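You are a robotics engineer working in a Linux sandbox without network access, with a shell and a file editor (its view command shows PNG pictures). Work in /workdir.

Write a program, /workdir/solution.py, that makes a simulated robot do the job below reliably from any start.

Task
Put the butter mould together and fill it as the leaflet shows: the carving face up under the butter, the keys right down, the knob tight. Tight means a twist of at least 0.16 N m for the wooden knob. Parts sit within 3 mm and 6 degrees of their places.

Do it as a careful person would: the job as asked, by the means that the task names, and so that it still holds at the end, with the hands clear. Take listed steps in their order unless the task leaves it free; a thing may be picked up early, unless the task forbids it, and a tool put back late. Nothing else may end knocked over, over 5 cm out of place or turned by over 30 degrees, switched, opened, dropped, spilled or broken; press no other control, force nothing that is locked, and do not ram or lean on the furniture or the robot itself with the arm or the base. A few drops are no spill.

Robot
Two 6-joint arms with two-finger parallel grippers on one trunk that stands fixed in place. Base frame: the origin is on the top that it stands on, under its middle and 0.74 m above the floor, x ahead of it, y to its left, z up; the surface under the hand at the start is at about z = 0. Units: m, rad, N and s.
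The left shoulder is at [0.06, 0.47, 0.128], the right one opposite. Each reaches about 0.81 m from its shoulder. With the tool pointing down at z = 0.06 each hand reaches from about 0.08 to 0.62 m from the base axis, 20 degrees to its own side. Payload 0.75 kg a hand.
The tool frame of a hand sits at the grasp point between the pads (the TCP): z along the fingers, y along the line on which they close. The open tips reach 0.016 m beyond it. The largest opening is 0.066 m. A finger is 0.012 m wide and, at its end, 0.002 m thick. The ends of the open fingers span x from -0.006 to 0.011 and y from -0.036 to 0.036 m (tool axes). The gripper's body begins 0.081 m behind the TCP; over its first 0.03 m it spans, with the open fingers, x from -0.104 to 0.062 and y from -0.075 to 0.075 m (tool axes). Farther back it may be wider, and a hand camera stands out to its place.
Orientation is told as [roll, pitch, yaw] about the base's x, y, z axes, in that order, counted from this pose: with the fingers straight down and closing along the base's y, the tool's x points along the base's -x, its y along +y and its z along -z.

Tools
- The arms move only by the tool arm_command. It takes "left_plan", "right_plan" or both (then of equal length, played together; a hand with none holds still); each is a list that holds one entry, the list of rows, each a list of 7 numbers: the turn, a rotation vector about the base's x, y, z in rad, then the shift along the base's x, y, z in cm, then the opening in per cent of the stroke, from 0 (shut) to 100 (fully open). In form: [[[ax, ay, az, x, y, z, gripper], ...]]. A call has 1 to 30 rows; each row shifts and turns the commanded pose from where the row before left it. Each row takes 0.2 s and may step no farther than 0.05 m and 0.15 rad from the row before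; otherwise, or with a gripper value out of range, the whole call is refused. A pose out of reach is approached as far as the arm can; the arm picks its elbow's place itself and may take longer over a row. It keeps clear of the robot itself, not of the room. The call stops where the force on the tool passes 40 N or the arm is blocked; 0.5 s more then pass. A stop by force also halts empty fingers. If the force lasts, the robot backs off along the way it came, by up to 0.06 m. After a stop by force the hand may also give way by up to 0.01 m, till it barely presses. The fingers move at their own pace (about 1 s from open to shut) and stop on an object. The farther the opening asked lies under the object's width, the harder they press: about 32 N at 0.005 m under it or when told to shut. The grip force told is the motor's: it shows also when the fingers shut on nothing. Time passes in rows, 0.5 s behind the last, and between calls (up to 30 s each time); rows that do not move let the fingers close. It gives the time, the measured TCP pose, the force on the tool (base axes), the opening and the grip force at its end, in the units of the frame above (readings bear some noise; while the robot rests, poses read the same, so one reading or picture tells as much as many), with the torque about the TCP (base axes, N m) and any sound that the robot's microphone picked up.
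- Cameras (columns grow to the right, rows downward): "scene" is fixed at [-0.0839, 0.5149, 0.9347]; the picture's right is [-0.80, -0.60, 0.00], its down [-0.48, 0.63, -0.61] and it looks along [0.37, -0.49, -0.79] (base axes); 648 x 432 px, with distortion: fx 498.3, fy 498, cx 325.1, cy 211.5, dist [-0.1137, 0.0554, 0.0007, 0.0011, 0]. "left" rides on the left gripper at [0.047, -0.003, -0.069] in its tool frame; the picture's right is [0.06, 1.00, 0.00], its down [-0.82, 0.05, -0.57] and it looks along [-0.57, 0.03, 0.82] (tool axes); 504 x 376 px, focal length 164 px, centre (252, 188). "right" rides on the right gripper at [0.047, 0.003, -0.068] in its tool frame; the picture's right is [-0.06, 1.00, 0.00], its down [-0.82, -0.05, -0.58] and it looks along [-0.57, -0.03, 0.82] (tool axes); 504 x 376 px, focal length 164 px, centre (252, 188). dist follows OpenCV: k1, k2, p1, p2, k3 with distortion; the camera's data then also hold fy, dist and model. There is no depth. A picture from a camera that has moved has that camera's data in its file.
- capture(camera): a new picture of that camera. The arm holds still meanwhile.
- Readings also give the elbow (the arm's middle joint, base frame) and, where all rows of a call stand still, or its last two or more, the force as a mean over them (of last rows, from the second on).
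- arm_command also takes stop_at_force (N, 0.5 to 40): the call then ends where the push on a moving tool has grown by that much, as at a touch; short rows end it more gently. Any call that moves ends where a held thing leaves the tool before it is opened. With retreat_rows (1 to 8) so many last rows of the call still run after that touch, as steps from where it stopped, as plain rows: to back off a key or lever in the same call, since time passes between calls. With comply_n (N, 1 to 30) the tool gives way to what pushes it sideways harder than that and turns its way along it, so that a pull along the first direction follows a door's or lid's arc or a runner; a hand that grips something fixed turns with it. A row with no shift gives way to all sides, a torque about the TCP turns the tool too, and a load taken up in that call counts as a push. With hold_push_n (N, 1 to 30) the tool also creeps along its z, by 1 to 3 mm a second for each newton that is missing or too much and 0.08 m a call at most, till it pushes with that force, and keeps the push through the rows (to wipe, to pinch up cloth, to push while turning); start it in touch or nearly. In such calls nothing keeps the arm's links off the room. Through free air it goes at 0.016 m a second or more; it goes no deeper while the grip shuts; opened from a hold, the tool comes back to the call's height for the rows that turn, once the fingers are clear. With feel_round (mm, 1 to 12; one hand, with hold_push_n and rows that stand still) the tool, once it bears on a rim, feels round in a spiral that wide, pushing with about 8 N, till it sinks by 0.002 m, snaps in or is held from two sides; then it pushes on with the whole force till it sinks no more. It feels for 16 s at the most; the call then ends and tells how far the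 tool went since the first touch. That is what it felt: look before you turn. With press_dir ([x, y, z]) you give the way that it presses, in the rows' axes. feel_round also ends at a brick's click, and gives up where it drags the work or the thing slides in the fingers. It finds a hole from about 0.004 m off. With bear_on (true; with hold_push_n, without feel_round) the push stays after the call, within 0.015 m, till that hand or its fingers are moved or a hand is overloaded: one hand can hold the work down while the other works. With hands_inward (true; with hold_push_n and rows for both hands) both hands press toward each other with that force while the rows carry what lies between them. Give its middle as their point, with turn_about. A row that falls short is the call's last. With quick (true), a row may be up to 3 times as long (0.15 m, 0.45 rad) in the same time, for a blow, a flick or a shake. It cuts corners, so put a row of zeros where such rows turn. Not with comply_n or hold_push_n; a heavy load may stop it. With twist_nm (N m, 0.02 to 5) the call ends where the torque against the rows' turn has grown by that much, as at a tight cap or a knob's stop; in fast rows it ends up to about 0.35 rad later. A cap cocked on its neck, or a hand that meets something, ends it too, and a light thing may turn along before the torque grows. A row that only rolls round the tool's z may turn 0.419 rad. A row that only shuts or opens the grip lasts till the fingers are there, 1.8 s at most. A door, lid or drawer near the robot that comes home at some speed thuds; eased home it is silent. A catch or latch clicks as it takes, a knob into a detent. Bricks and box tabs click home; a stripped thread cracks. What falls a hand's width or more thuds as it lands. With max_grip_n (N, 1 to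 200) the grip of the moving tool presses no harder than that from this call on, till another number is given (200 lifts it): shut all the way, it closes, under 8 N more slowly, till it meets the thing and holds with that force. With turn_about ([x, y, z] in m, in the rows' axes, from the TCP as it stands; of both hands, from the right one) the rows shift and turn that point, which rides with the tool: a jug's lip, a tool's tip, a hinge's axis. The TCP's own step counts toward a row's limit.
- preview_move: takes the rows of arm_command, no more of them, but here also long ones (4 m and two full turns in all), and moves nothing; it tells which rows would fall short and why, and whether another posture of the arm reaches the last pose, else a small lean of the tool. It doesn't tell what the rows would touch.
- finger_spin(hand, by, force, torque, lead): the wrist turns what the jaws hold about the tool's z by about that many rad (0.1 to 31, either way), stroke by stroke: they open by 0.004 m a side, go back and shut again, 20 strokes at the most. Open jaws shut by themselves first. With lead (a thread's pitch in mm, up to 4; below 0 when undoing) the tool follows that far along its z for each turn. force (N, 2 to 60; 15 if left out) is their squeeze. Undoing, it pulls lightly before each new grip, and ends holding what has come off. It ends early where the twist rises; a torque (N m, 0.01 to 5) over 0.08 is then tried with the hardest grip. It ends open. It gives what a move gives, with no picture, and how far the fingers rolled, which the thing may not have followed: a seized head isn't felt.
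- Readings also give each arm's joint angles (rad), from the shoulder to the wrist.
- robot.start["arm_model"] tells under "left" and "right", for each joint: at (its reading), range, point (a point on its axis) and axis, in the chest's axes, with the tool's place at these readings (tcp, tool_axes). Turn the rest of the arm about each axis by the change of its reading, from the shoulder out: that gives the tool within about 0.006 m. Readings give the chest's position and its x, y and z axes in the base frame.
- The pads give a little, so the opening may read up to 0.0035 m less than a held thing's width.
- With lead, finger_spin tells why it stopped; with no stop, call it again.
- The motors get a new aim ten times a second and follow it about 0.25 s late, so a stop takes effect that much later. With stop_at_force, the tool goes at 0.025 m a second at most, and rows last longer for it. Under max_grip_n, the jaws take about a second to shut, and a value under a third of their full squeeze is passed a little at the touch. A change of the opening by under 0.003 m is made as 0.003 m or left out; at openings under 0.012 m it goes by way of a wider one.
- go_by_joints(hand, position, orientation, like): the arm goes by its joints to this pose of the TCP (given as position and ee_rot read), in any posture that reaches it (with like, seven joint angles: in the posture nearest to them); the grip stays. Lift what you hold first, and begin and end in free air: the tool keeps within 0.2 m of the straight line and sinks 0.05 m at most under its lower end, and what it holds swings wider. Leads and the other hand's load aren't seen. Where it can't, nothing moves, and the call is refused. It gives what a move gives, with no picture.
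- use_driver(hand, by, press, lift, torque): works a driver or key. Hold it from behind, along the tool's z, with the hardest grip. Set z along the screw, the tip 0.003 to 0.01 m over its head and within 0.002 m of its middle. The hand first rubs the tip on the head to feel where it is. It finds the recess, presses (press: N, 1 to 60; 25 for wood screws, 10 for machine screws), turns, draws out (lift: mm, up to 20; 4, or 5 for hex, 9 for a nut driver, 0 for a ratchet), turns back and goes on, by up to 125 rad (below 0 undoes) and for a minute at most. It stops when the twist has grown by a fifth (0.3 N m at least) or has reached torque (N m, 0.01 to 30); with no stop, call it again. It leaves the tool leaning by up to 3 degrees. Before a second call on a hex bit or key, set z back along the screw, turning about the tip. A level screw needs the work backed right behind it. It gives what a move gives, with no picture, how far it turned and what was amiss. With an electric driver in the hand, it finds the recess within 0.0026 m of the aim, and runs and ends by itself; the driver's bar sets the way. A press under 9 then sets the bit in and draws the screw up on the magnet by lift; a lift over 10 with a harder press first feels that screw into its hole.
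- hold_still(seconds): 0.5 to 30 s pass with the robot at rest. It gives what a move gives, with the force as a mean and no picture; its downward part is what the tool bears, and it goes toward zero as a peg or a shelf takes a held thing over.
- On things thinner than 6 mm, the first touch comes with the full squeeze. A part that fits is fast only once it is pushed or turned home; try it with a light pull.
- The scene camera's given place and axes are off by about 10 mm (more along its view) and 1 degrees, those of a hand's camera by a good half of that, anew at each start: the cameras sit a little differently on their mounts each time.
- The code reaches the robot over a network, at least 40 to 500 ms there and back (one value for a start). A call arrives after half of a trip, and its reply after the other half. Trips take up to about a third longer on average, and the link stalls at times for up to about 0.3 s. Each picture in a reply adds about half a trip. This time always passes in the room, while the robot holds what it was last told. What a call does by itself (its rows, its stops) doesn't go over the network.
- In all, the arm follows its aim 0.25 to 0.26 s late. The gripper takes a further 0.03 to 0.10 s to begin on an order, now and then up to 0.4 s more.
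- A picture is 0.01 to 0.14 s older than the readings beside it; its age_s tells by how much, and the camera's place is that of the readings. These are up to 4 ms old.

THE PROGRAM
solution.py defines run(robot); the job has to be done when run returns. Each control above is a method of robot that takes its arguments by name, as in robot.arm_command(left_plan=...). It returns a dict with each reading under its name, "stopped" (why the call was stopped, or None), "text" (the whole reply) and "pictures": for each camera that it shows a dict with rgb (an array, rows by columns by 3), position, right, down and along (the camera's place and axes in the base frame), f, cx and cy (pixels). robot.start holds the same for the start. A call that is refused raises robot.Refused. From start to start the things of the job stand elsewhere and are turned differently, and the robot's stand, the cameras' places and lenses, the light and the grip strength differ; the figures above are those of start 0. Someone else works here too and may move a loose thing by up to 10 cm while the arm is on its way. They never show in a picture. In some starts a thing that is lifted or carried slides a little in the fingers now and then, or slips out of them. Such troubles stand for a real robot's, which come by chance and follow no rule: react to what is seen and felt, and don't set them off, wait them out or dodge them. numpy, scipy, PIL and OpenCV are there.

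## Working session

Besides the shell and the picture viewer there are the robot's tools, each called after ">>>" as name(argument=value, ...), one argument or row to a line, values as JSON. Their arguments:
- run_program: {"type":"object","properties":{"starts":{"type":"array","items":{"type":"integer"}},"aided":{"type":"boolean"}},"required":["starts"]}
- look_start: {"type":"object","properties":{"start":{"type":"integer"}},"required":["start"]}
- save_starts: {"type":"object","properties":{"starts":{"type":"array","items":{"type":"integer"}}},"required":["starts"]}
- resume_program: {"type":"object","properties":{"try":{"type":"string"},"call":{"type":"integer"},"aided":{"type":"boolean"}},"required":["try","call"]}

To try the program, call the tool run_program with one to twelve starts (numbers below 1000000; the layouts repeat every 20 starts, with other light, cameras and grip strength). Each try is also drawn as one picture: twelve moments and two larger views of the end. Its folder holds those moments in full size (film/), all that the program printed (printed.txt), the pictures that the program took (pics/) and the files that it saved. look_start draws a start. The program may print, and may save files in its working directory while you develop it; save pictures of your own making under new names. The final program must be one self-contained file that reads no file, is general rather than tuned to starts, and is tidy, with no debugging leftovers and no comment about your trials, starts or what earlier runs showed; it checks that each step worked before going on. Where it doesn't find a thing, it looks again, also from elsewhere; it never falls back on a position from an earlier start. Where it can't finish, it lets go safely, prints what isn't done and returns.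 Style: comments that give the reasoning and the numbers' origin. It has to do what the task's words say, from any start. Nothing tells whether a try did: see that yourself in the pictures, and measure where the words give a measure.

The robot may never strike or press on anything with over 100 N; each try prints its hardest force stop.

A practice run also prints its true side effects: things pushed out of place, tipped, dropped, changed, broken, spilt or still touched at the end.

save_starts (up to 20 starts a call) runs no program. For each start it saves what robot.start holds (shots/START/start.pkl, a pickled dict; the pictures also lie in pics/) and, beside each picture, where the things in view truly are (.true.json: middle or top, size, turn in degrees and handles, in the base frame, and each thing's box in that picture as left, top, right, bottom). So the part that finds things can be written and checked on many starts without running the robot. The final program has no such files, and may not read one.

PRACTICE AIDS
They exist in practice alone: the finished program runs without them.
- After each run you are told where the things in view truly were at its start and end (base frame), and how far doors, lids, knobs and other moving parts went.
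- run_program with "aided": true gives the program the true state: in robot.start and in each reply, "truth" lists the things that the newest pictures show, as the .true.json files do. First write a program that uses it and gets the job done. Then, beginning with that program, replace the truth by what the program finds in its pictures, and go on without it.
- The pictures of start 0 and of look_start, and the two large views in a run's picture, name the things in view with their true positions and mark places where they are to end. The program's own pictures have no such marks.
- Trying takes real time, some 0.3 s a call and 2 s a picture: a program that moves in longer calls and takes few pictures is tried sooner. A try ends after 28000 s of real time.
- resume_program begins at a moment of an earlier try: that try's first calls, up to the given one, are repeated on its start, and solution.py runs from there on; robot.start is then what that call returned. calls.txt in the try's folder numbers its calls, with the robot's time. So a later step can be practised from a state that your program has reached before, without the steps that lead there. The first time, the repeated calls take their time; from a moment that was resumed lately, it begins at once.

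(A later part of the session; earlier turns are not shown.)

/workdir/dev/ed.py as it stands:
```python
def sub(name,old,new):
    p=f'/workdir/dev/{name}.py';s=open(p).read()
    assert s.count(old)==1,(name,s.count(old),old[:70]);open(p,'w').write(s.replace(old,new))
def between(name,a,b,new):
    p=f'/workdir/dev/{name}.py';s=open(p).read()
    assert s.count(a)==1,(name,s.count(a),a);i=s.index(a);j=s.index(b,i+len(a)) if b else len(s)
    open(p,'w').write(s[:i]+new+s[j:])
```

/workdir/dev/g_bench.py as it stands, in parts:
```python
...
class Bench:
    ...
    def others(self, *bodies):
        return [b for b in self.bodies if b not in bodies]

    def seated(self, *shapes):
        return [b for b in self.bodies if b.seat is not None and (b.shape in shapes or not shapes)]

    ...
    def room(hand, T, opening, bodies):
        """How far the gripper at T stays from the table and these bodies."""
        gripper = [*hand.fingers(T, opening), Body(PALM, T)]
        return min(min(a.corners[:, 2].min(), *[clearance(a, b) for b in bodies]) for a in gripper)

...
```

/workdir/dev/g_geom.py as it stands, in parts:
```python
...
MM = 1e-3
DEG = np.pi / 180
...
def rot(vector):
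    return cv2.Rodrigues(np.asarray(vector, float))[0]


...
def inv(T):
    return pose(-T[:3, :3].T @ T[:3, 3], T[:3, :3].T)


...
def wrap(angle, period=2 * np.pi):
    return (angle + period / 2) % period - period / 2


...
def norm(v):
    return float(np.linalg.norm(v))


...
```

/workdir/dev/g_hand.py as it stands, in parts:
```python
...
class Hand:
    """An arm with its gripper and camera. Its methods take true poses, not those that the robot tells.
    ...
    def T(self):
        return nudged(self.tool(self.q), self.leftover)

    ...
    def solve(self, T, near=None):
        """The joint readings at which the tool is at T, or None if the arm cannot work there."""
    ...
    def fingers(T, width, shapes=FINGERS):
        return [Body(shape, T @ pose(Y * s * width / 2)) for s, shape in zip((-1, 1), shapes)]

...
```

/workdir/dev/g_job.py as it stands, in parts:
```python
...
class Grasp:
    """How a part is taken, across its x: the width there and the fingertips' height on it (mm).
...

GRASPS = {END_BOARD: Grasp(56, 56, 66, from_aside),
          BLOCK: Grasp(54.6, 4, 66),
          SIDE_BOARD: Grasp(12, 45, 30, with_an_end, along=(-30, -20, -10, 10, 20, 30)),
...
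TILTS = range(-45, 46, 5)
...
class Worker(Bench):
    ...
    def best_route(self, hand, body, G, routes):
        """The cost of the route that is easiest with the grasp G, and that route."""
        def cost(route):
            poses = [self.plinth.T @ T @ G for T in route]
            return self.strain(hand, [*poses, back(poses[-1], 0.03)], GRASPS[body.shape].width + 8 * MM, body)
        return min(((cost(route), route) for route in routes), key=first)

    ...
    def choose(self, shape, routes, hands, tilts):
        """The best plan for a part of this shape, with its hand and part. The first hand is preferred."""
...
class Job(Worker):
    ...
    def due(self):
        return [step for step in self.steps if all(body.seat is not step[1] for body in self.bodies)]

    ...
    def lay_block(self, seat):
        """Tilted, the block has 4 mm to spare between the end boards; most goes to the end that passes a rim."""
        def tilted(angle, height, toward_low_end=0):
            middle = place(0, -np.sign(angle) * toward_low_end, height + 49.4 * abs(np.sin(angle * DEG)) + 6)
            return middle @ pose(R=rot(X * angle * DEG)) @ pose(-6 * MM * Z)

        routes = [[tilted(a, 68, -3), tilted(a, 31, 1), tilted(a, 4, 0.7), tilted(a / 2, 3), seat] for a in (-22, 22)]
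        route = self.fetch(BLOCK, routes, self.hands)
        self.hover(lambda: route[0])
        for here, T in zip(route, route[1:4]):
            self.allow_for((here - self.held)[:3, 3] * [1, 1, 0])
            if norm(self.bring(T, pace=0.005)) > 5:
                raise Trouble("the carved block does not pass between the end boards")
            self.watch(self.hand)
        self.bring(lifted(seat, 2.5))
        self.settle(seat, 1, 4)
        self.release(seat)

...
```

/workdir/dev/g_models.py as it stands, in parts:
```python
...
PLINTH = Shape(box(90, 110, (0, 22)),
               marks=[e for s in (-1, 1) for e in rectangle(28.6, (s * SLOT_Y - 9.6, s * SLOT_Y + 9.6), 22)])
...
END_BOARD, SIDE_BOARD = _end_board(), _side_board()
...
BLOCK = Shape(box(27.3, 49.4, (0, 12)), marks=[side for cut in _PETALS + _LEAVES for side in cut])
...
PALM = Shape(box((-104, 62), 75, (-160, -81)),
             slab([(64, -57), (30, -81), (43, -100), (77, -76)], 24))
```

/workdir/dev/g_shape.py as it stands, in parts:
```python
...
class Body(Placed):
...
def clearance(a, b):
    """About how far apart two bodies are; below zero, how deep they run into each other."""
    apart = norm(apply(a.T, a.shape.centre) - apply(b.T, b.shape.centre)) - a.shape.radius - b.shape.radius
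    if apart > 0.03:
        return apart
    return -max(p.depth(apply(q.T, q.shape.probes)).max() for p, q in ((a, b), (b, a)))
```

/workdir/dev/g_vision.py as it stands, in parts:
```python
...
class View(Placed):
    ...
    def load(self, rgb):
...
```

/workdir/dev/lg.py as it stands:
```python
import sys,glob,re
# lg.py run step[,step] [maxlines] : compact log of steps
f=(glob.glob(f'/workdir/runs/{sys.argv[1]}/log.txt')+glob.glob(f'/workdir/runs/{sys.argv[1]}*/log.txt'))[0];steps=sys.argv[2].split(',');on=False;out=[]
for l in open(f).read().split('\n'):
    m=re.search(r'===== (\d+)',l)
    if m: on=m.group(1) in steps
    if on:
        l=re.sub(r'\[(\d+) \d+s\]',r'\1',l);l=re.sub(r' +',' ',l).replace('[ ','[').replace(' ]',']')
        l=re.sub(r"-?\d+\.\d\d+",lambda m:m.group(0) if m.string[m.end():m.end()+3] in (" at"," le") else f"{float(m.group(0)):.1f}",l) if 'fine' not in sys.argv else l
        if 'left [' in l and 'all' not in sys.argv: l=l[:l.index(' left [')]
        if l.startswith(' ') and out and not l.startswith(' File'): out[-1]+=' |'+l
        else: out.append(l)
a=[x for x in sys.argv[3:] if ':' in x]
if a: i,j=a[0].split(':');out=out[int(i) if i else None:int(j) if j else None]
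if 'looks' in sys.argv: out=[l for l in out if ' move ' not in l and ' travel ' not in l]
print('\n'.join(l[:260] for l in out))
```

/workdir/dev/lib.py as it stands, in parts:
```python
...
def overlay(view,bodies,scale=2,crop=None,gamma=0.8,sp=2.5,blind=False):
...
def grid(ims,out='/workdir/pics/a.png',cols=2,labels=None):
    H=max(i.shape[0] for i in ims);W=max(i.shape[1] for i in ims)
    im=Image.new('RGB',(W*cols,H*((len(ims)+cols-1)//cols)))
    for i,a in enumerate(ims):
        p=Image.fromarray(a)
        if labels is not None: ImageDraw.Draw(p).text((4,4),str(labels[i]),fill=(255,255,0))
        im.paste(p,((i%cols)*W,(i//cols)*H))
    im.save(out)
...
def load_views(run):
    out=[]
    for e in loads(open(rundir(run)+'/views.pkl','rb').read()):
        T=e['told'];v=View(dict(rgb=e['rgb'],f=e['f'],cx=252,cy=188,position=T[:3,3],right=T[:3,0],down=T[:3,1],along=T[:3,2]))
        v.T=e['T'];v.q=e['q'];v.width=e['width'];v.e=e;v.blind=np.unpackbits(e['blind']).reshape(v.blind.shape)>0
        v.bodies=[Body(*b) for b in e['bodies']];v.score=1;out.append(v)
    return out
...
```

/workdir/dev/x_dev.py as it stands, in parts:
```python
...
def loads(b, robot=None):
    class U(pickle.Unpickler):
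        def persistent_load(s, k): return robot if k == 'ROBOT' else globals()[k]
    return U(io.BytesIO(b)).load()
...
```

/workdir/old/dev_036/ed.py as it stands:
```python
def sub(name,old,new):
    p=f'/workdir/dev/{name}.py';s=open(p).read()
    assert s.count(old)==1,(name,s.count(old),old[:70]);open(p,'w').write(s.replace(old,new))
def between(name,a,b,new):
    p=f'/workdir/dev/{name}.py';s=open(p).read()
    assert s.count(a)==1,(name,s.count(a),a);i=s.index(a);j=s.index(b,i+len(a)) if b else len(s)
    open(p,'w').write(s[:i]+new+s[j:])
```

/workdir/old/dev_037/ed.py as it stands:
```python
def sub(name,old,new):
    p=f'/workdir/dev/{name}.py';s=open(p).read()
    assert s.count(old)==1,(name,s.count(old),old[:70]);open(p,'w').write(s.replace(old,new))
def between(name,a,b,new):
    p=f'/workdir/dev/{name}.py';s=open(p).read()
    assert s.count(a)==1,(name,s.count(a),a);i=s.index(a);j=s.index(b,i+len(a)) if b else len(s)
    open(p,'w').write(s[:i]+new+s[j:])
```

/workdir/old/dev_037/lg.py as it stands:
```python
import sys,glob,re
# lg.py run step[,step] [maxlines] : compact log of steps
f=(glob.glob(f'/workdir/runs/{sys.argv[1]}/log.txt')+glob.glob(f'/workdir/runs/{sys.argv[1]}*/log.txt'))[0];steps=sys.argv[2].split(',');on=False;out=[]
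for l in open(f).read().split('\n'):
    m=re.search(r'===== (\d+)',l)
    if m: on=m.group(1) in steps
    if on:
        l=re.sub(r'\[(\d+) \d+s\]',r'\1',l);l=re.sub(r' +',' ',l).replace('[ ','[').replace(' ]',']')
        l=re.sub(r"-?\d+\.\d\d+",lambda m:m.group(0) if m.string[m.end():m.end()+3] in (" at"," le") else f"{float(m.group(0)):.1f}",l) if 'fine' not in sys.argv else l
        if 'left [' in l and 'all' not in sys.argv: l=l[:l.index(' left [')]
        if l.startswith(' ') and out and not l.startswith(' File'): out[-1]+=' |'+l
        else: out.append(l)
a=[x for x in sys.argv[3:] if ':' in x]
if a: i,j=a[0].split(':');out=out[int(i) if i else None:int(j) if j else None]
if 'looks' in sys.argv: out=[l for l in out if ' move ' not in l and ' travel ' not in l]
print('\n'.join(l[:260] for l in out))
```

```bash
cd /workdir && cat runs/038_start52/printed.txt; for s in 41 59 50 52; do ls runs/038_start$s/pics | tail -2; done; python3 dev/lk.py 038_start42 3,4 | cut -c1-200 | head -70; grep -a -n "thread False" -B32 -A22 runs/038_start58/log.txt | cut -c1-170 | grep -v "  en \|mould 0"
```

```text
Trouble: the left arm was stopped in row 25 (left hand): the held thing left the tool; the commanded pose is now the measured one.
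584_left.json
584_left.png
565_right.json
565_right.png
626_left.json
626_left.png
618_left.json
618_left.png
109 ===== 3 carved block
109 plan left carved block 2.7 3.1 z [0 0 -1] x [0 -1 0]
111 travel l off [-0.7 0.5 -0.4] [0.1 -0.3 -0.1] q2 1.6 tw 0 w 65.1
112 look#39 0.78 | carved block 0.84 at [145.9 367.7 -11.1] [0.3 -0.4 41.6]
113 move l off [-0.1 -0.7 0.7] [-0.1 -0.1 0.1] q2 1.6 tw 0 w 65.1
114 look#40 0.82 | carved block 0.86 at [146.1 367.6 -11.4] [0.2 -0.3 41.6]
115 move l off [0.8 -1.3 -0.3] [0.1 -0.4 0] q2 1.7 tw 0 w 65.1
116 grip 0 -> 54 33.1
117 move l off [-1.8 -0.4 -2.6] [0.1 0.3 -0.1] q2 1.6 tw 0 w 54
118 true carved [479 381 49] -49 0;
118 look#41 0.79 | 0.85 tips [0 1.5 3.2] [0.3 0.2 0]
120 travel l off [-0.1 -1.3 -0.4] [-0.3 -0.2 0.1] q2 1.3 tw -0.1 w 54
121 true carved [336 10 136] 90 22;
121 look#42 0.75 | 0.79 tips [0 1.4 3.1] [0.3 0.2 0] | mould 0.79 at [-0.2 2.8 0.2] | now [1.4 -10 108.7] [-22.6 -0.3 0.1]
122 b [1.9 1.2 -0.1] tr [0 0 0]
123 true carved [334 12 114] 90 22;
123 look#43 0.71 | 0.75 tips [0 1.4 3.1] [0.3 0.2 0] | mould 0.83 at [-0.1 -0.5 0.1] | now [-1.3 -4.9 87.7] [-22.1 0.2 0.1]
124 b [0.1 1.4 -0.2] tr [0.8 -0.2 0]
125 true carved [335 13 77] 90 22;
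125 look#44 0.77 | 0.79 tips [0 1.4 3] [0.3 0.2 0] | mould 0.80 at [-0.3 0 0.3] | now [0.4 -3.7 50.2] [-22.2 0.2 -0.1]
126 b [0.2 0.1 -0.6] tr [0.6 1.3 0]
127 true carved [335 14 51] 90 28;
127 look#45 0.74 | 0.80 tips [0 1.7 2.7] [6.8 0.2 0.3] | mould 0.78 at [-0.2 1.2 0.2] | now [0.1 -3.9 24.7] [-28.5 0 -0.6]
128 b [0.7 -3.3 0.8] tr [0.5 2.6 0]
129 true carved [334 16 39] 90 11;
129 look#46 0.74 | 0.76 tips [0 1.7 2.7] [6.8 0.2 0.3] | mould 0.76 at [-0.3 1.4 0] | now [-0.7 -0.7 11.6] [-11 0.3 0.3]
130 b [0.1 -2.7 0.9] tr [0.5 2.6 0]
131 b [-0.6 -1.4 -2.6] tr [0.5 2.6 0]
132 true carved [336 15 29] 90 0;
132 look#47 0.67 | 0.80 tips [0 1.7 2.6] [6.8 0.2 0.3] | mould 0.74 at [-0.3 1.2 0.1] | now [0.6 -0.8 1.6] [-0.3 -0.1 -0.4]
133 relax l [0 0.4 3.3]
134 grip 64 -> 63.9 0
135 move l off [-0.8 0.7 -7.1] [0.4 0.2 -0.1] q2 0.8 tw 0 w 63.9
136 true end [335 -48 50] -90 8;
136 look#48 0.58
136 wide plinth 0.00 to 0.41 at [-1 0.2 0 0 0 0.3] | mould 0.46 at [-1.1 0.7 0]
137 travel l off [-0.6 -0.5 0.8] [0 0.1 0.1] q2 0.7 tw 0 w 63.9
138 look#49 0.65 | mould 0.67 at [0.2 -0.1 -0.1]
139 travel l off [0.3 0.9 0.3] [-0.1 -0.1 0.1] q2 0.7 tw 0 w 63.9
140 look#50 0.73 | mould 0.70 at [-0.1 0.5 0.2]
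142 travel l off [-0.5 -1.9 3.6] [-0.6 -0.1 -0.1] q2 0.7 tw 0 w 63.9
143 look#51 0.65 | mould 0.64 at [-0.4 -1.4 0]
143 wide end board 241.24 to 453.93 at [-1.1 0.5 1.1 4.2 1 -0.2]
143 TROUBLE the end board is not in its seat
144 grip 74 -> 63.9 0.1
145 ===== 4 review
146 travel l off [-1.7 -0.4 -1.1] [0.2 0 0] q2 0.7 tw 0 w 63.9
147 look#52 0.71 | mould 0.75 at [0.2 -0.3 0]
1283-[576 1024s] look#163 0.78 left [-0.01  0.01  0.12 -0.48  0.2   0.41]
1284-      load 0.73 at [  1.85  -1.41 101.85] [-0.01 -0.04 -0.4 ] tips [ 0.07 -2.85 22.21] [ 0.19 -0.    0.  ]
1286-      now [  1.81  -1.38 101.81] [-0.01 -0.04 -0.42]
1289-      pr [ 0.3   0.09  0.15 -0.24  0.15 -0.31]
1290-[577 1027s] bring miss [-0.19  0.73  0.66] now [ 0.81 -0.36 99.64] [-0.07 -0.11 -0.3 ] trim [0. 0. 0.]
1291-[578 1029s] bring miss [-0.39  0.96  2.36] now [ 1.   -0.59 95.44] [-0.08 -0.11 -0.42] trim [0. 0. 0.]
1292-[579 1030s] bring miss [ 1.27 -0.22  0.98] now [-0.66  0.59 94.32] [-0.26 -0.11 -0.47] trim [-0.23  0.57  0.  ]
1293-[580 1032s] bring miss [ 0.89 -1.29 -0.15] now [-0.28  1.66 92.95] [ 0.03  0.06 -0.36] trim [0.53 0.44 0.  ]
1294-[581 1033s] bring miss [-0.77  1.29  1.4 ] now [ 1.38 -0.92 89.65] [-0.38 -0.11 -0.43] trim [0.53 0.44 0.  ]
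1295-[582 1035s] bring miss [ 0.02  0.4  -0.06] now [ 0.59 -0.03 89.36] [-0.09  0.01 -0.44] trim [0.53 0.44 0.  ]
1296-[583 1036s] bring miss [-0.11  0.38 -1.8 ] now [ 0.72 -0.01 89.35] [-0.21 -0.05 -0.43] trim [0.53 0.44 0.  ]
1297-[584 1036s]    true wooden [0.337, 0.013, 0.128] 91.0 0;
1298-[584 1036s] look#164 0.74 left [-0.27 -0.02 -0.28  0.55 -1.2  -0.16]
1299-      load 0.62 at [ 1.23 -1.   88.79] [-0.1 -0.1 -0.5] tips [ 0.03 -2.9  22.22] [ 0.19 -0.    0.  ]
1301-      now [ 1.24 -0.57 89.45] [-0.19 -0.14 -0.44]
1304-      pr [ 0.82 -0.45  0.02  0.09  0.02  0.14]
1305-[586 1048s] move l off [-2.09 -0.2   5.27] [-0.4  -0.11  0.02] q2 0.82 tw 0.07 w 34.5
1306-[587 1048s]    true walnut [0.387, 0.072, 0.066] -90.0 1; presser [0.336, 0.012, 0.098] -92.0 0; wooden [0.336, 0.012, 0.131] 153.0 0;
1307-[587 1048s] look#165 0.72 left [-0.02  0.04 -0.8  -4.18  1.94  2.59]
1308-      load 0.71 at [ 0.15 -0.54 91.48] [-0.57  0.43 61.93] tips [ 0.03 -2.9  22.24] [ 0.19 -0.01  0.  ]
1310-      now [ 1.   -0.55 91.65] [-0.69  0.34 61.45]
1313-      pr [ 0.43 -0.73  1.7  -0.04  1.79 -1.92]
1314-[589 1060s] move l off [-0.24 -0.85 -1.84] [ 0.13 -0.02  0.18] q2 0.79 tw -0.05 w 34.5
1315:[589 1060s] thread False [-0.18 -1.21  5.7 ] [('presser', [0.336, 0.012, 0.098]), ('wooden', [0.336, 0.012, 0.131])]
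1316-[590 1061s] move l off [-0.73  0.59 -0.4 ] [ 0.11  0.03 -0.08] q2 0.77 tw -0.02 w 34.5
1317-[591 1064s] bring miss [1.22 0.53 0.88] now [-0.6  -0.16 99.42] [-0.15  0.03 -0.23] trim [0.53 0.44 0.  ]
1318-[592 1066s] bring miss [ 0.27 -0.08  4.98] now [ 0.34  0.45 92.82] [ 0.07  0.1  -0.17] trim [0.53 0.44 0.  ]
1319-[593 1068s] bring miss [ 0.27 -0.39  0.28] now [ 0.34  0.76 95.02] [ 0.08  0.09 -0.08] trim [0.69 0.39 0.  ]
1320-[594 1069s] bring miss [-0.17  0.76  3.08] now [ 0.78 -0.39 89.72] [-0.11  0.04 -0.29] trim [0.86 0.16 0.  ]
1321-[595 1071s] bring miss [-0.07  0.66  1.24] now [ 0.68 -0.29 89.81] [-0.12  0.04 -0.4 ] trim [0.86 0.16 0.  ]
1322-[596 1072s] bring miss [0.18 0.24 1.62] now [ 0.43  0.13 87.68] [-0.23 -0.07 -0.34] trim [0.86 0.16 0.  ]
1323-[597 1074s] bring miss [ 0.19  0.14 -0.13] now [ 0.43  0.23 87.68] [-0.23 -0.07 -0.34] trim [0.86 0.16 0.  ]
1324-[598 1074s] look#166 0.75 left [-0.1   0.12  0.49 -0.19 -0.4  -3.69]
1325-      load 0.64 at [ 1.2  -0.66 89.06] [ 0.08 -0.06 -0.77] tips [ 0.02 -2.89 22.24] [ 0.19 -0.01  0.  ]
1327-      now [ 0.69 -0.23 88.73] [ 0.1  -0.15 -0.49]
1330-      pr [ 0.59 -0.18 -0.02  0.07 -0.13  0.51]
1331-[600 1085s] move l off [-1.36 -0.66  1.97] [-0.23 -0.05  0.28] q2 0.81 tw 0.07 w 34.5
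1332-[601 1085s] look#167 0.77 left [-0.12  0.18 -0.82 -6.16 -2.5   1.58]
1333-      load 0.71 at [ 0.77 -0.57 88.65] [-0.92  0.19 62.11] tips [ 0.01 -2.9  22.27] [ 0.19 -0.01 -0.  ]
1335-      now [ 1.22 -0.83 88.88] [-0.83  0.21 61.78]
```

```bash
cd /workdir && export OMP_NUM_THREADS=1 OPENBLAS_NUM_THREADS=1 && for r in runs/03[78]*; do [ -f $r/log.txt ] && echo -n "${r:5} " && awk '/===== .* carved/{f=1} f&&/relax/{printf "%s | ", $0; g=1} g&&/move/{print; exit}' $r/log.txt | sed 's/\[[0-9]* [0-9]*s\] //g; s/  */ /g' | cut -c1-150; done; cat > dev/t1.py <<'E'
exec(open('/workdir/dev/lib.py').read())
V=load_views('038_start42')
for i in (45,46,47,48):
    v=V[i];tool=v.T@inv(v.e['mount']);pl=[b for b in v.bodies if b.shape is PLINTH][0]
    print(i,(inv(pl.T)@tool)[:3,3]/MM-[0,0,22],(inv(pl.T)@tool)[:3,2],[f'{clearance(Body(PALM,tool),b)/MM:.1f} {min(clearance(f,b) for f in Hand.fingers(tool,v.width))/MM:.1f}' for b in v.bodies if b.shape is END_BOARD],v.q)
grid([overlay(V[i],[b for b in V[i].bodies if b.shape in(END_BOARD,BLOCK,PLINTH)],1.5) for i in (45,46,47,48)])
E
python3 dev/t1.py
```

```text
037_start23 relax l [ 0.35 -1.83 0.04] | move l off [-0.94 0.04 -0.58] [-0.09 -0.11 0.04] q2 1.08 tw -0.03 w 63.9
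037_start24 relax l [ 0.59 -1.9 0.02] | move l off [-0.41 -0.09 -1.93] [0.05 0.16 0.03] q2 1.10 tw -0.02 w 63.8
037_start25 relax l [ 0.3 -0.15 -0.06] | move l off [-0.36 1.63 -4.15] [0.31 0.19 0.15] q2 1.07 tw -0.08 w 64.1
037_start27 relax l [ 1.21 0.36 -0.88] | move l off [-3.41 1. -5.08] [ 0.72 0.31 -0.2 ] q2 0.81 tw 0.06 w 64.1
037_start28 relax l [ 0.32 -0.51 0.23] | move l off [-0.98 1.12 -3.7 ] [0.55 0.34 0.22] q2 1.06 tw -0.02 w 64.0
037_start30 relax l [0.73 0.51 2.98] | move l off [-1.88 -1.46 -0.27] [0.17 0.1 0.09] q2 0.72 tw 0.03 w 63.8
037_start31 relax l [ 0.06 -0.14 0.04] | move l off [-0.44 0.6 -2.86] [ 0.14 -0.05 0.13] q2 1.36 tw 0.03 w 63.8
037_start32 relax l [ 0.06 0.08 -0.14] | move l off [-0.93 0.65 -3.09] [ 0.47 -0.07 0.14] q2 1.03 tw -0.04 w 64.0
037_start33 relax l [-0.08 0.74 0.3 ] | move l off [-1.17 1.02 -2.38] [ 0.17 0.11 -0.13] q2 1.03 tw 0.03 w 63.8
037_start34 relax l [-0.75 0.76 0.34] | move l off [ 0.39 -0.09 -1.04] [ 0.11 0.17 -0.19] q2 0.86 tw 0.00 w 63.9
037_start35 relax l [-0.2 -0.02 1.14] | move l off [ 0.22 0.09 -0.96] [-0.14 0.03 -0.01] q2 1.31 tw 0.04 w 63.9
037_start37 relax l [ 0.39 0.28 -0.3 ] | move l off [-1.26 1.07 -4.02] [ 0.27 0.3 -0.08] q2 1.01 tw 0.02 w 64.0
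038_start40 relax l [-1.01 0.37 0.04] | move l off [ 0.12 -0.09 -2.21] [ 0.05 0.1 -0.05] q2 0.78 tw -0.01 w 63.9
038_start42 relax l [0.02 0.37 3.34] | move l off [-0.81 0.72 -7.14] [ 0.4 0.21 -0.11] q2 0.80 tw 0.01 w 63.9
038_start45 relax l [ 0.45 -0.99 0.02] | move l off [-0.87 1.05 -4.06] [0.2 0.18 0.11] q2 1.06 tw 0.06 w 63.9
038_start46 relax l [-0. -0.49 -0.06] | move l off [-1.18 0.32 -2.55] [ 0.35 0.16 -0.02] q2 1.09 tw -0.03 w 64.0
038_start49 relax l [-0.13 -0.69 0.53] | move l off [-2.56 0.06 -1.72] [0.32 0.04 0.03] q2 0.86 tw 0.01 w 63.8
038_start54 relax l [ 0.19 1.32 -0.42] | move l off [-1.48 0.69 -1.35] [ 0.2 -0.05 -0.24] q2 0.90 tw 0.03 w 64.0
038_start58 relax l [-0.07 -0.01 -0.12] | move l off [ 0.42 1.05 -1.75] [ 0.13 0.06 -0.19] q2 1.02 tw -0.02 w 63.8
038_start76 relax l [-0.12 0.04 0.54] | move l off [-1.09 -0.33 -2.59] [ 0.28 0.26 -0.13] q2 1.29 tw 0.03 w 63.9
45 [ 0.22  7.92 40.26] [-0.   -0.37 -0.93] ['45.6 39.6', '38.3 7.6'] [0.97 0.51 1.47 0.18 0.9  2.37]
46 [-0.58  5.87 29.95] [-0.01 -0.07 -1.  ] ['22.1 33.6', '44.5 12.9'] [ 1.04  0.68  1.16 -0.06  1.27  2.59]
47 [ 0.69  2.23 20.77] [-0.    0.11 -0.99] ['5.7 19.7', '45.5 25.5'] [ 1.08  0.84  0.91 -0.17  1.52  2.64]
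48 [ 1.11 -3.13 51.31] [-0.    0.11 -0.99] ['31.5 24.6', '68.7 34.7'] [ 1.08  0.85  0.79 -0.16  1.63  2.63]
```

View /workdir/pics/a.png

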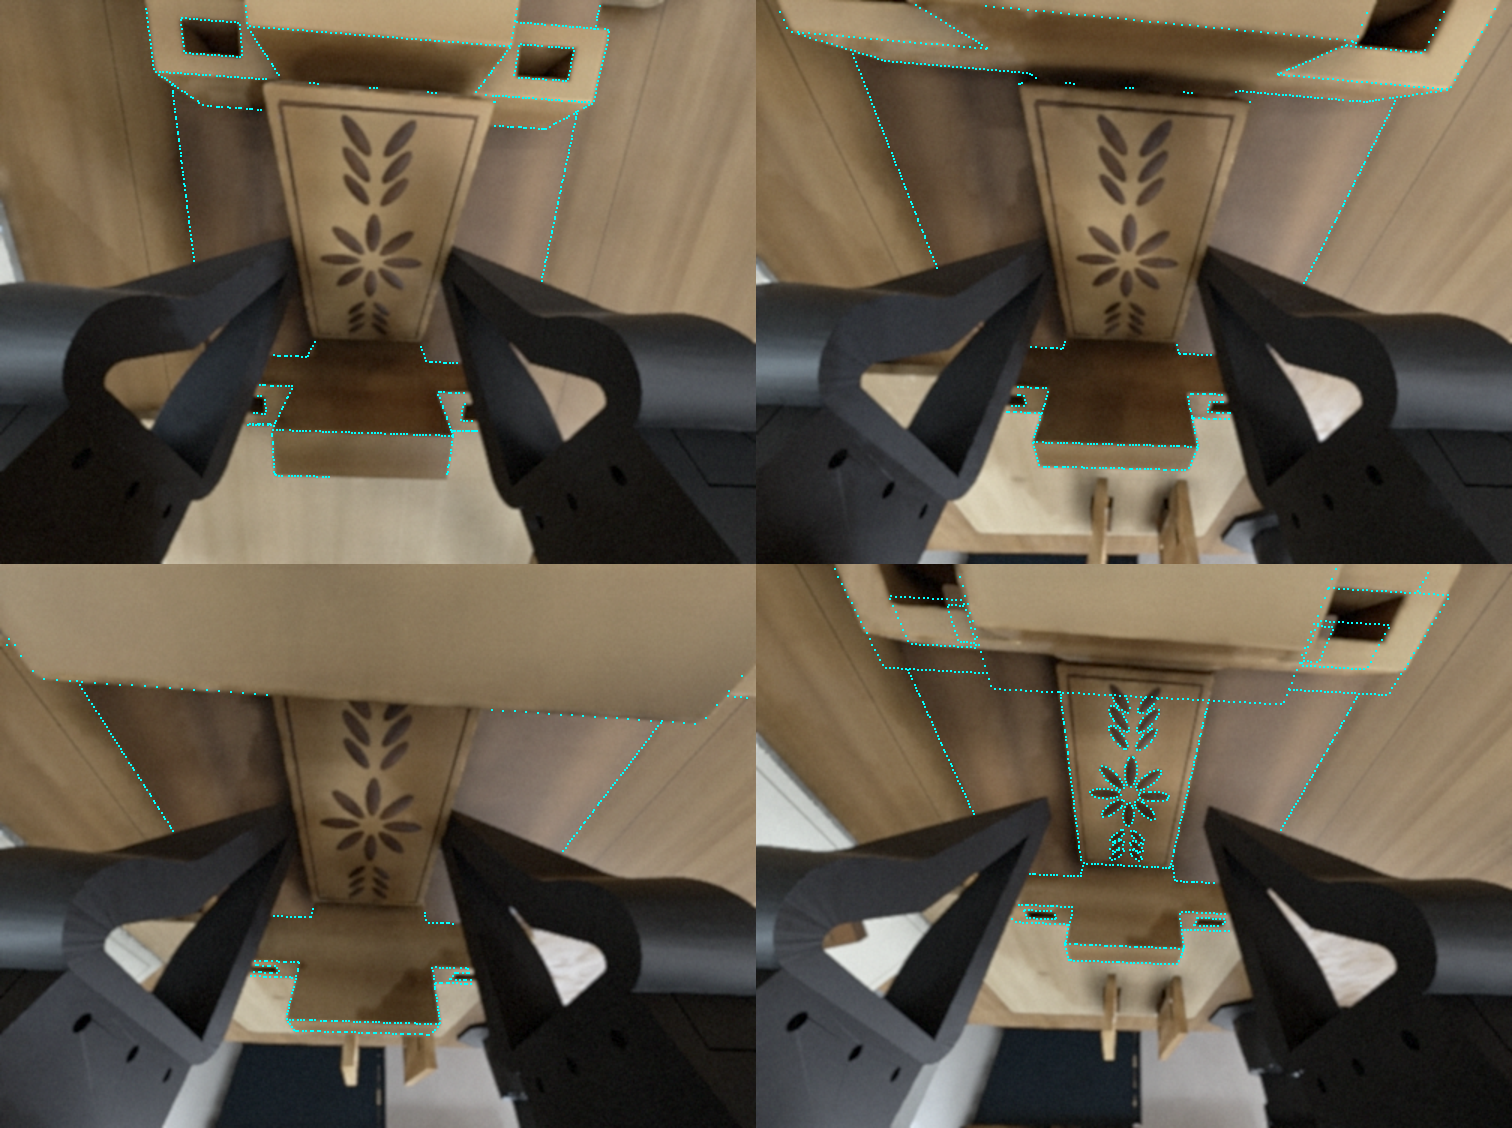

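```bash
cd /workdir && export OMP_NUM_THREADS=1 OPENBLAS_NUM_THREADS=1 && (dmesg 2>&1 | tail -3); python3 - <<'E'
exec(open('/workdir/dev/ed.py').read())
sub('g_job','''GRASPS = {END_BOARD: Grasp(56, 56, 66, from_aside),
          BLOCK: Grasp(54.6, 4, 66),''','''def from_high_up(camera):
    """From 96 mm up, the camera's housing clears the end boards even if the block pivots in the fingers."""
    return max(96 - camera[2, 3] / MM, 0) / 3


GRASPS = {END_BOARD: Grasp(56, 56, 66, from_aside),
          BLOCK: Grasp(54.6, 4, 66, from_high_up),''')
sub('g_job','the block has 4 mm to spare between the end boards; most goes to the end that passes a rim.','the block has 6 mm to spare between the end boards; most goes to the end that passes a rim.')
sub('g_job','tilted(a, 31, 1), tilted(a, 4, 0.7), tilted(a / 2, 3), seat] for a in (-22, 22)]','tilted(a, 26, 1), tilted(a, 4, 0.7), tilted(a / 2, 3), seat] for a in (-27, 27)]')
E
cat > dev/t1.py <<'E'
exec(open('/workdir/dev/lib.py').read())
class Done(Exception): pass
def fetch(s,shape,routes,hands,tilts=TILTS,direct=False):
    cost,turn,G,hand,body=s.choose(shape,routes,hands,tilts)
    if hand is None: print('none');raise Done
    route=s.best_route(hand,body,G,routes)[1];Q=np.array([hand.solve(s.plinth.T@T@G) for T in route])
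    print(f'{cost:.1f}',hand.side,G[:3,2],'q2',Q[:,2].min().round(2),'q4',Q[:,4].min().round(2),'room',min(s.room(hand,s.plinth.T@T@G,0.063,s.others(body)) for T in route).round(4),[round(min(clearance(Body(BLOCK,s.plinth.T@T),b) for b in s.seated())/MM,1) for T in route]);raise Done
Job.fetch=fetch
for r in sorted(glob.glob('/workdir/runs/03[678]*')):
    if not os.path.exists(r+'/checks.pkl'): continue
    C=pickle.load(open(r+'/checks.pkl','rb'))
    for k in C:
        j=loads(C[k][1])
        if j.mapped and not j.lost and j.due() and j.due()[0][0] is BLOCK:
            print(r[-11:],end=' ')
            try: j.lay_block(j.due()[0][1])
            except Done: pass
            break
E
python3 dev/t1.py | sed 's/np.float64//g'
```

```text
bash: line 335: dmesg: command not found
036_start22 4.3 left [ 0.   -0.26 -0.97] q2 1.4 q4 0.61 room 0.0027 [(10.4), (2.3), (2.3), (0.5), (0.4)]
036_start24 2.9 left [ 0.    0.09 -1.  ] q2 0.98 q4 0.88 room 0.0036 [(10.5), (2.3), (2.3), (0.6), (0.4)]
036_start26 2.8 left [ 0.   -0.09 -1.  ] q2 1.26 q4 0.64 room 0.0036 [(10.8), (2.7), (2.7), (0.4), (0.4)]
036_start27 4.9 left [ 0.   -0.26 -0.97] q2 0.82 q4 0.57 room 0.0027 [(10.1), (2.0), (2.1), (0.3), (0.3)]
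036_start28 4.9 left [ 0.   -0.26 -0.97] q2 1.46 q4 0.53 room 0.0027 [(10.3), (2.2), (2.1), (0.3), (0.3)]
036_start29 4.1 left [ 0.   -0.26 -0.97] q2 0.85 q4 0.59 room 0.0027 [(10.2), (2.2), (2.1), (0.2), (0.3)]
036_start30 3.3 left [ 0.    0.09 -1.  ] q2 0.93 q4 0.93 room 0.0036 [(10.2), (2.0), (2.0), (0.3), (0.3)]
036_start31 2.7 left [ 0.  0. -1.] q2 1.41 q4 0.67 room 0.004 [(10.6), (2.6), (2.5), (0.5), (0.4)]
036_start34 5.4 left [ 0.   -0.34 -0.94] q2 0.85 q4 0.65 room 0.0023 [(10.3), (2.3), (2.3), (0.3), (0.4)]
036_start38 3.9 left [ 0.   -0.26 -0.97] q2 1.44 q4 0.55 room 0.0027 [(10.7), (2.6), (2.4), (0.7), (0.7)]
036_start56 3.6 left [ 0.    0.17 -0.98] q2 1.15 q4 0.95 room 0.0031 [(10.8), (2.4), (2.3), (0.4), (0.4)]
037_start23 4.0 left [ 0.   -0.26 -0.97] q2 1.43 q4 0.55 room 0.0027 [(10.5), (2.5), (2.4), (0.4), (0.4)]
037_start24 2.9 left [ 0.    0.09 -1.  ] q2 0.99 q4 0.88 room 0.0036 [(10.5), (2.3), (2.2), (0.1), (0.1)]
037_start25 3.6 left [ 0.   -0.17 -0.98] q2 1.36 q4 0.61 room 0.0031 [(10.3), (2.2), (2.1), (0.3), (0.4)]
037_start27 5.1 left [ 0.   -0.26 -0.97] q2 0.82 q4 0.57 room 0.0027 [(10.1), (2.2), (2.3), (0.4), (0.6)]
037_start28 4.9 left [ 0.   -0.26 -0.97] q2 1.47 q4 0.54 room 0.0027 [(10.2), (2.2), (2.1), (0.3), (0.4)]
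037_start30 3.3 left [ 0.    0.09 -1.  ] q2 0.93 q4 0.93 room 0.0036 [(10.7), (2.6), (2.5), (0.8), (0.6)]
037_start31 2.8 left [ 0.  0. -1.] q2 1.41 q4 0.67 room 0.004 [(10.5), (2.5), (2.4), (0.4), (0.3)]
037_start32 2.6 left [ 0.  0. -1.] q2 1.14 q4 0.72 room 0.004 [(10.2), (2.2), (2.1), (0.5), (0.5)]
037_start33 2.6 left [ 0.  0. -1.] q2 1.09 q4 0.8 room 0.004 [(10.3), (2.3), (2.3), (0.5), (0.5)]
037_start34 5.4 left [ 0.   -0.34 -0.94] q2 0.85 q4 0.65 room 0.0023 [(9.9), (2.2), (2.4), (0.3), (0.5)]
037_start35 2.8 left [ 0.  0. -1.] q2 1.37 q4 0.77 room 0.004 [(10.9), (2.8), (2.6), (0.6), (0.5)]
037_start37 2.9 left [ 0.   -0.09 -1.  ] q2 1.22 q4 0.71 room 0.0036 [(9.9), (2.0), (2.0), (0.3), (0.4)]
038_start40 4.0 left [ 0.   -0.26 -0.97] q2 0.79 q4 0.62 room 0.0027 [(10.1), (1.9), (1.7), (0.2), (0.2)]
038_start42 3.3 left [ 0.    0.09 -1.  ] q2 0.9 q4 0.91 room 0.0036 [(9.8), (2.1), (2.3), (0.6), (0.6)]
038_start45 6.2 left [ 0.   -0.34 -0.94] q2 1.53 q4 0.57 room 0.0023 [(10.5), (2.5), (2.5), (0.7), (0.7)]
038_start46 4.7 left [ 0.   -0.34 -0.94] q2 1.53 q4 0.52 room 0.0023 [(10.8), (2.5), (2.4), (0.7), (0.6)]
038_start49 4.9 left [ 0.   -0.34 -0.94] q2 1.01 q4 0.53 room 0.0023 [(10.0), (2.0), (2.0), (0.2), (0.4)]
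038_start54 4.2 left [ 0.   -0.34 -0.94] q2 0.86 q4 0.65 room 0.0023 [(9.9), (1.9), (1.9), (0.2), (0.3)]
038_start58 7.6 left [ 0.   -0.34 -0.94] q2 1.51 q4 0.53 room 0.0023 [(10.7), (2.6), (2.4), (0.6), (0.6)]
038_start76 3.8 left [ 0.    0.26 -0.97] q2 1.04 q4 1.05 room 0.0027 [(10.3), (2.2), (2.1), (0.4), (0.4)]
```

```bash
cd /workdir && export OMP_NUM_THREADS=1 OPENBLAS_NUM_THREADS=1 && python3 - <<'E'
exec(open('/workdir/dev/ed.py').read())
between('g_job','def from_high_up(camera):','GRASPS = {','''def leaning_back(camera):
    """Leaning back by 10 degrees, the camera clears the end boards even if the block pivots in the fingers."""
    return max(np.arcsin(-camera[2, 2]) / DEG - 45, 0) / 4


''')
sub('g_job','66, from_high_up)','66, leaning_back)')
E
python3 dev/t1.py | sed 's/np.float64//g' | cut -c1-75 | awk 'NR%2==0'; for r in 037_start30 038_start58 038_start45; do python3 dev/lk.py $r 3 | grep plan; done
```

```text
036_start24 3.3 left [ 0.    0.17 -0.98] q2 0.88 q4 0.97 room 0.0031 [(10.5
036_start27 3.8 left [ 0.   -0.26 -0.97] q2 0.76 q4 0.59 room 0.0027 [(10.1
036_start29 3.8 left [ 0.   -0.26 -0.97] q2 0.79 q4 0.6 room 0.0027 [(10.2)
036_start31 3.5 left [ 0.   -0.17 -0.98] q2 1.57 q4 0.55 room 0.0031 [(10.6
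036_start38 3.4 left [ 0.   -0.17 -0.98] q2 1.31 q4 0.6 room 0.0031 [(10.7)
037_start23 3.3 left [ 0.   -0.17 -0.98] q2 1.3 q4 0.61 room 0.0031 [(10.5)
037_start25 3.5 left [ 0.    0.17 -0.98] q2 0.9 q4 0.96 room 0.0031 [(10.3)
037_start28 3.2 left [ 0.   -0.17 -0.98] q2 1.34 q4 0.59 room 0.0031 [(10.2
037_start31 3.5 left [ 0.   -0.17 -0.98] q2 1.58 q4 0.55 room 0.0031 [(10.5
037_start33 3.3 left [ 0.   -0.17 -0.98] q2 1.3 q4 0.64 room 0.0031 [(10.3)
037_start35 3.5 left [ 0.    0.17 -0.98] q2 1.18 q4 0.94 room 0.0031 [(10.9
038_start40 4.3 left [ 0.   -0.34 -0.94] q2 0.9 q4 0.56 room 0.0023 [(10.1)
038_start45 3.4 left [ 0.   -0.17 -0.98] q2 1.33 q4 0.62 room 0.0031 [(10.5
038_start49 3.8 left [ 0.   -0.26 -0.97] q2 0.8 q4 0.61 room 0.0027 [(10.0)
038_start58 3.5 left [ 0.   -0.17 -0.98] q2 1.3 q4 0.6 room 0.0031 [(10.7),
108 plan left carved block 2.8 0 z [0 0 -1] x [0 -1 0]
123 plan left carved block 2.8 0 z [0 0 -1] x [0 1 0]
116 plan left carved block 2.7 0 z [0 0 -1] x [0 1 0]
```

```bash
cd /workdir && export OMP_NUM_THREADS=1 OPENBLAS_NUM_THREADS=1 && cat > dev/t2.py <<'E'
exec(open('/workdir/dev/lib.py').read())
for r in sorted(glob.glob('/workdir/runs/03[678]*')):
    if not os.path.exists(r+'/views.pkl'): continue
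    E=loads(open(r+'/views.pkl','rb').read());o={};T={}
    for e in E:
        for t in e['truth'] or []: T.setdefault(t['name'],[]).append(t)
        N={t['name']:t for t in e['truth'] or []}
        if 'mould plinth' in N:
            P=N['mould plinth']
            for n,z in (('butter block',.053),('presser plate',.094),('carved block',.028),('wooden knob',.121)):
                if n in N and abs(N[n]['centre'][2]-z)<.0015:
                    d=rot(Z*-(P['yaw']+90)*DEG)@(np.array(N[n]['centre'])-P['centre'])/MM
                    if norm(d[:2])<10: o[n]=f"{n.split()[0]} {d[0]:.0f},{d[1]:.0f} {wrap(N[n]['yaw']-P['yaw'],180):.0f}"
    print(r[-11:],*o.values(),sep='  ')
print(T['butter block'][0],T['presser plate'][0])
E
python3 dev/t2.py
```

```text
036_start22  carved 0,-1 0  butter -1,-1 0  presser 0,-1 -2  wooden 0,-1 -57
036_start24  carved 0,0 1
036_start26  carved 0,0 0  butter 2,-2 0  presser -1,-2 0  wooden -1,-2 4
036_start27  carved 0,0 0  butter -1,1 -1
036_start28  carved 1,0 0  butter -2,0 0  presser 2,-3 0
036_start29  carved 1,1 0  butter 1,0 -1  presser -1,2 -2  wooden -1,2 47
036_start30  carved 0,0 0  butter -3,-1 0
036_start31  carved -1,0 0
036_start34  carved 1,-0 -1  butter 1,-0 -3  presser -0,-1 -2  wooden -0,-1 -72
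036_start35
036_start38  carved 1,0 0  butter -2,-2 0  presser 0,-1 -1  wooden 0,-1 5
036_start56  carved 0,0 -1  butter 0,0 -1  presser 0,1 -1  wooden 0,1 8
037_start23  carved 0,0 0  butter -1,-1 0  presser 0,1 -1  wooden 0,1 9
037_start24  carved -1,0 0  butter 1,-1 -2  presser 0,1 -2  wooden 0,1 7
037_start25  carved 1,0 0  butter 0,-2 0  presser 1,0 -1  wooden 1,0 50
037_start27  carved 0,1 -1  butter -2,1 -1  presser -1,2 -1  wooden -1,2 -72
037_start28  carved 1,-1 1  butter 1,-2 0  presser -0,-2 0  wooden -0,-2 46
037_start30  carved -0,1 0  butter 2,2 -1  presser -0,1 -1  wooden -0,1 -57
037_start31  carved 0,0 0  butter 0,-2 -1  presser 0,0 -2  wooden 0,0 8
037_start32  carved 0,1 0  butter -2,1 -1  presser 1,1 -2  wooden 1,1 -4
037_start33  carved 0,0 0  butter 2,-2 0  presser 0,0 -2  wooden 0,0 6
037_start34  carved 1,-0 0  butter -0,-2 0
037_start35  carved 0,0 0  butter 0,-2 -1  presser -1,-1 -1  wooden -1,-1 -53
037_start37  carved 1,-1 0  butter 2,-3 0  presser 0,-2 -2  wooden 0,-2 9
038_start40  carved 1,1 -1  butter -1,1 -1  presser 1,2 -2  wooden 1,2 -61
038_start42  carved 1,0 -1  butter -1,-2 0  presser 0,-1 -3  wooden 0,-1 -60
038_start45  carved 1,-0 -1  butter -2,0 -1  presser 0,1 -2  wooden 0,1 18
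038_start46  carved 0,0 0  butter -3,0 -1  presser 0,0 -2  wooden 0,0 0
038_start49  carved 1,1 0  butter -2,1 -1  presser 1,2 -1  wooden 1,2 87
038_start54  carved 1,-0 -1  butter 2,-0 -2  presser 0,0 -1  wooden 0,0 -59
038_start58  carved 1,-1 0  butter 3,-2 -1  presser 1,0 -2  wooden 1,0 6
038_start76  carved 0,0 0  butter -1,-2 0  presser -1,-1 -2  wooden -1,-1 76
{'name': 'butter block', 'centre': [0.355, -0.134, 0.029], 'size': [0.096, 0.052, 0.038], 'yaw': 77.0, 'tilt': 0, 'foot_top_z': [0.01, 0.048]} {'name': 'presser plate', 'centre': [0.404, -0.332, 0.032], 'size': [0.098, 0.054, 0.044], 'yaw': 173.0, 'tilt': 0, 'foot_top_z': [0.01, 0.054]}
```

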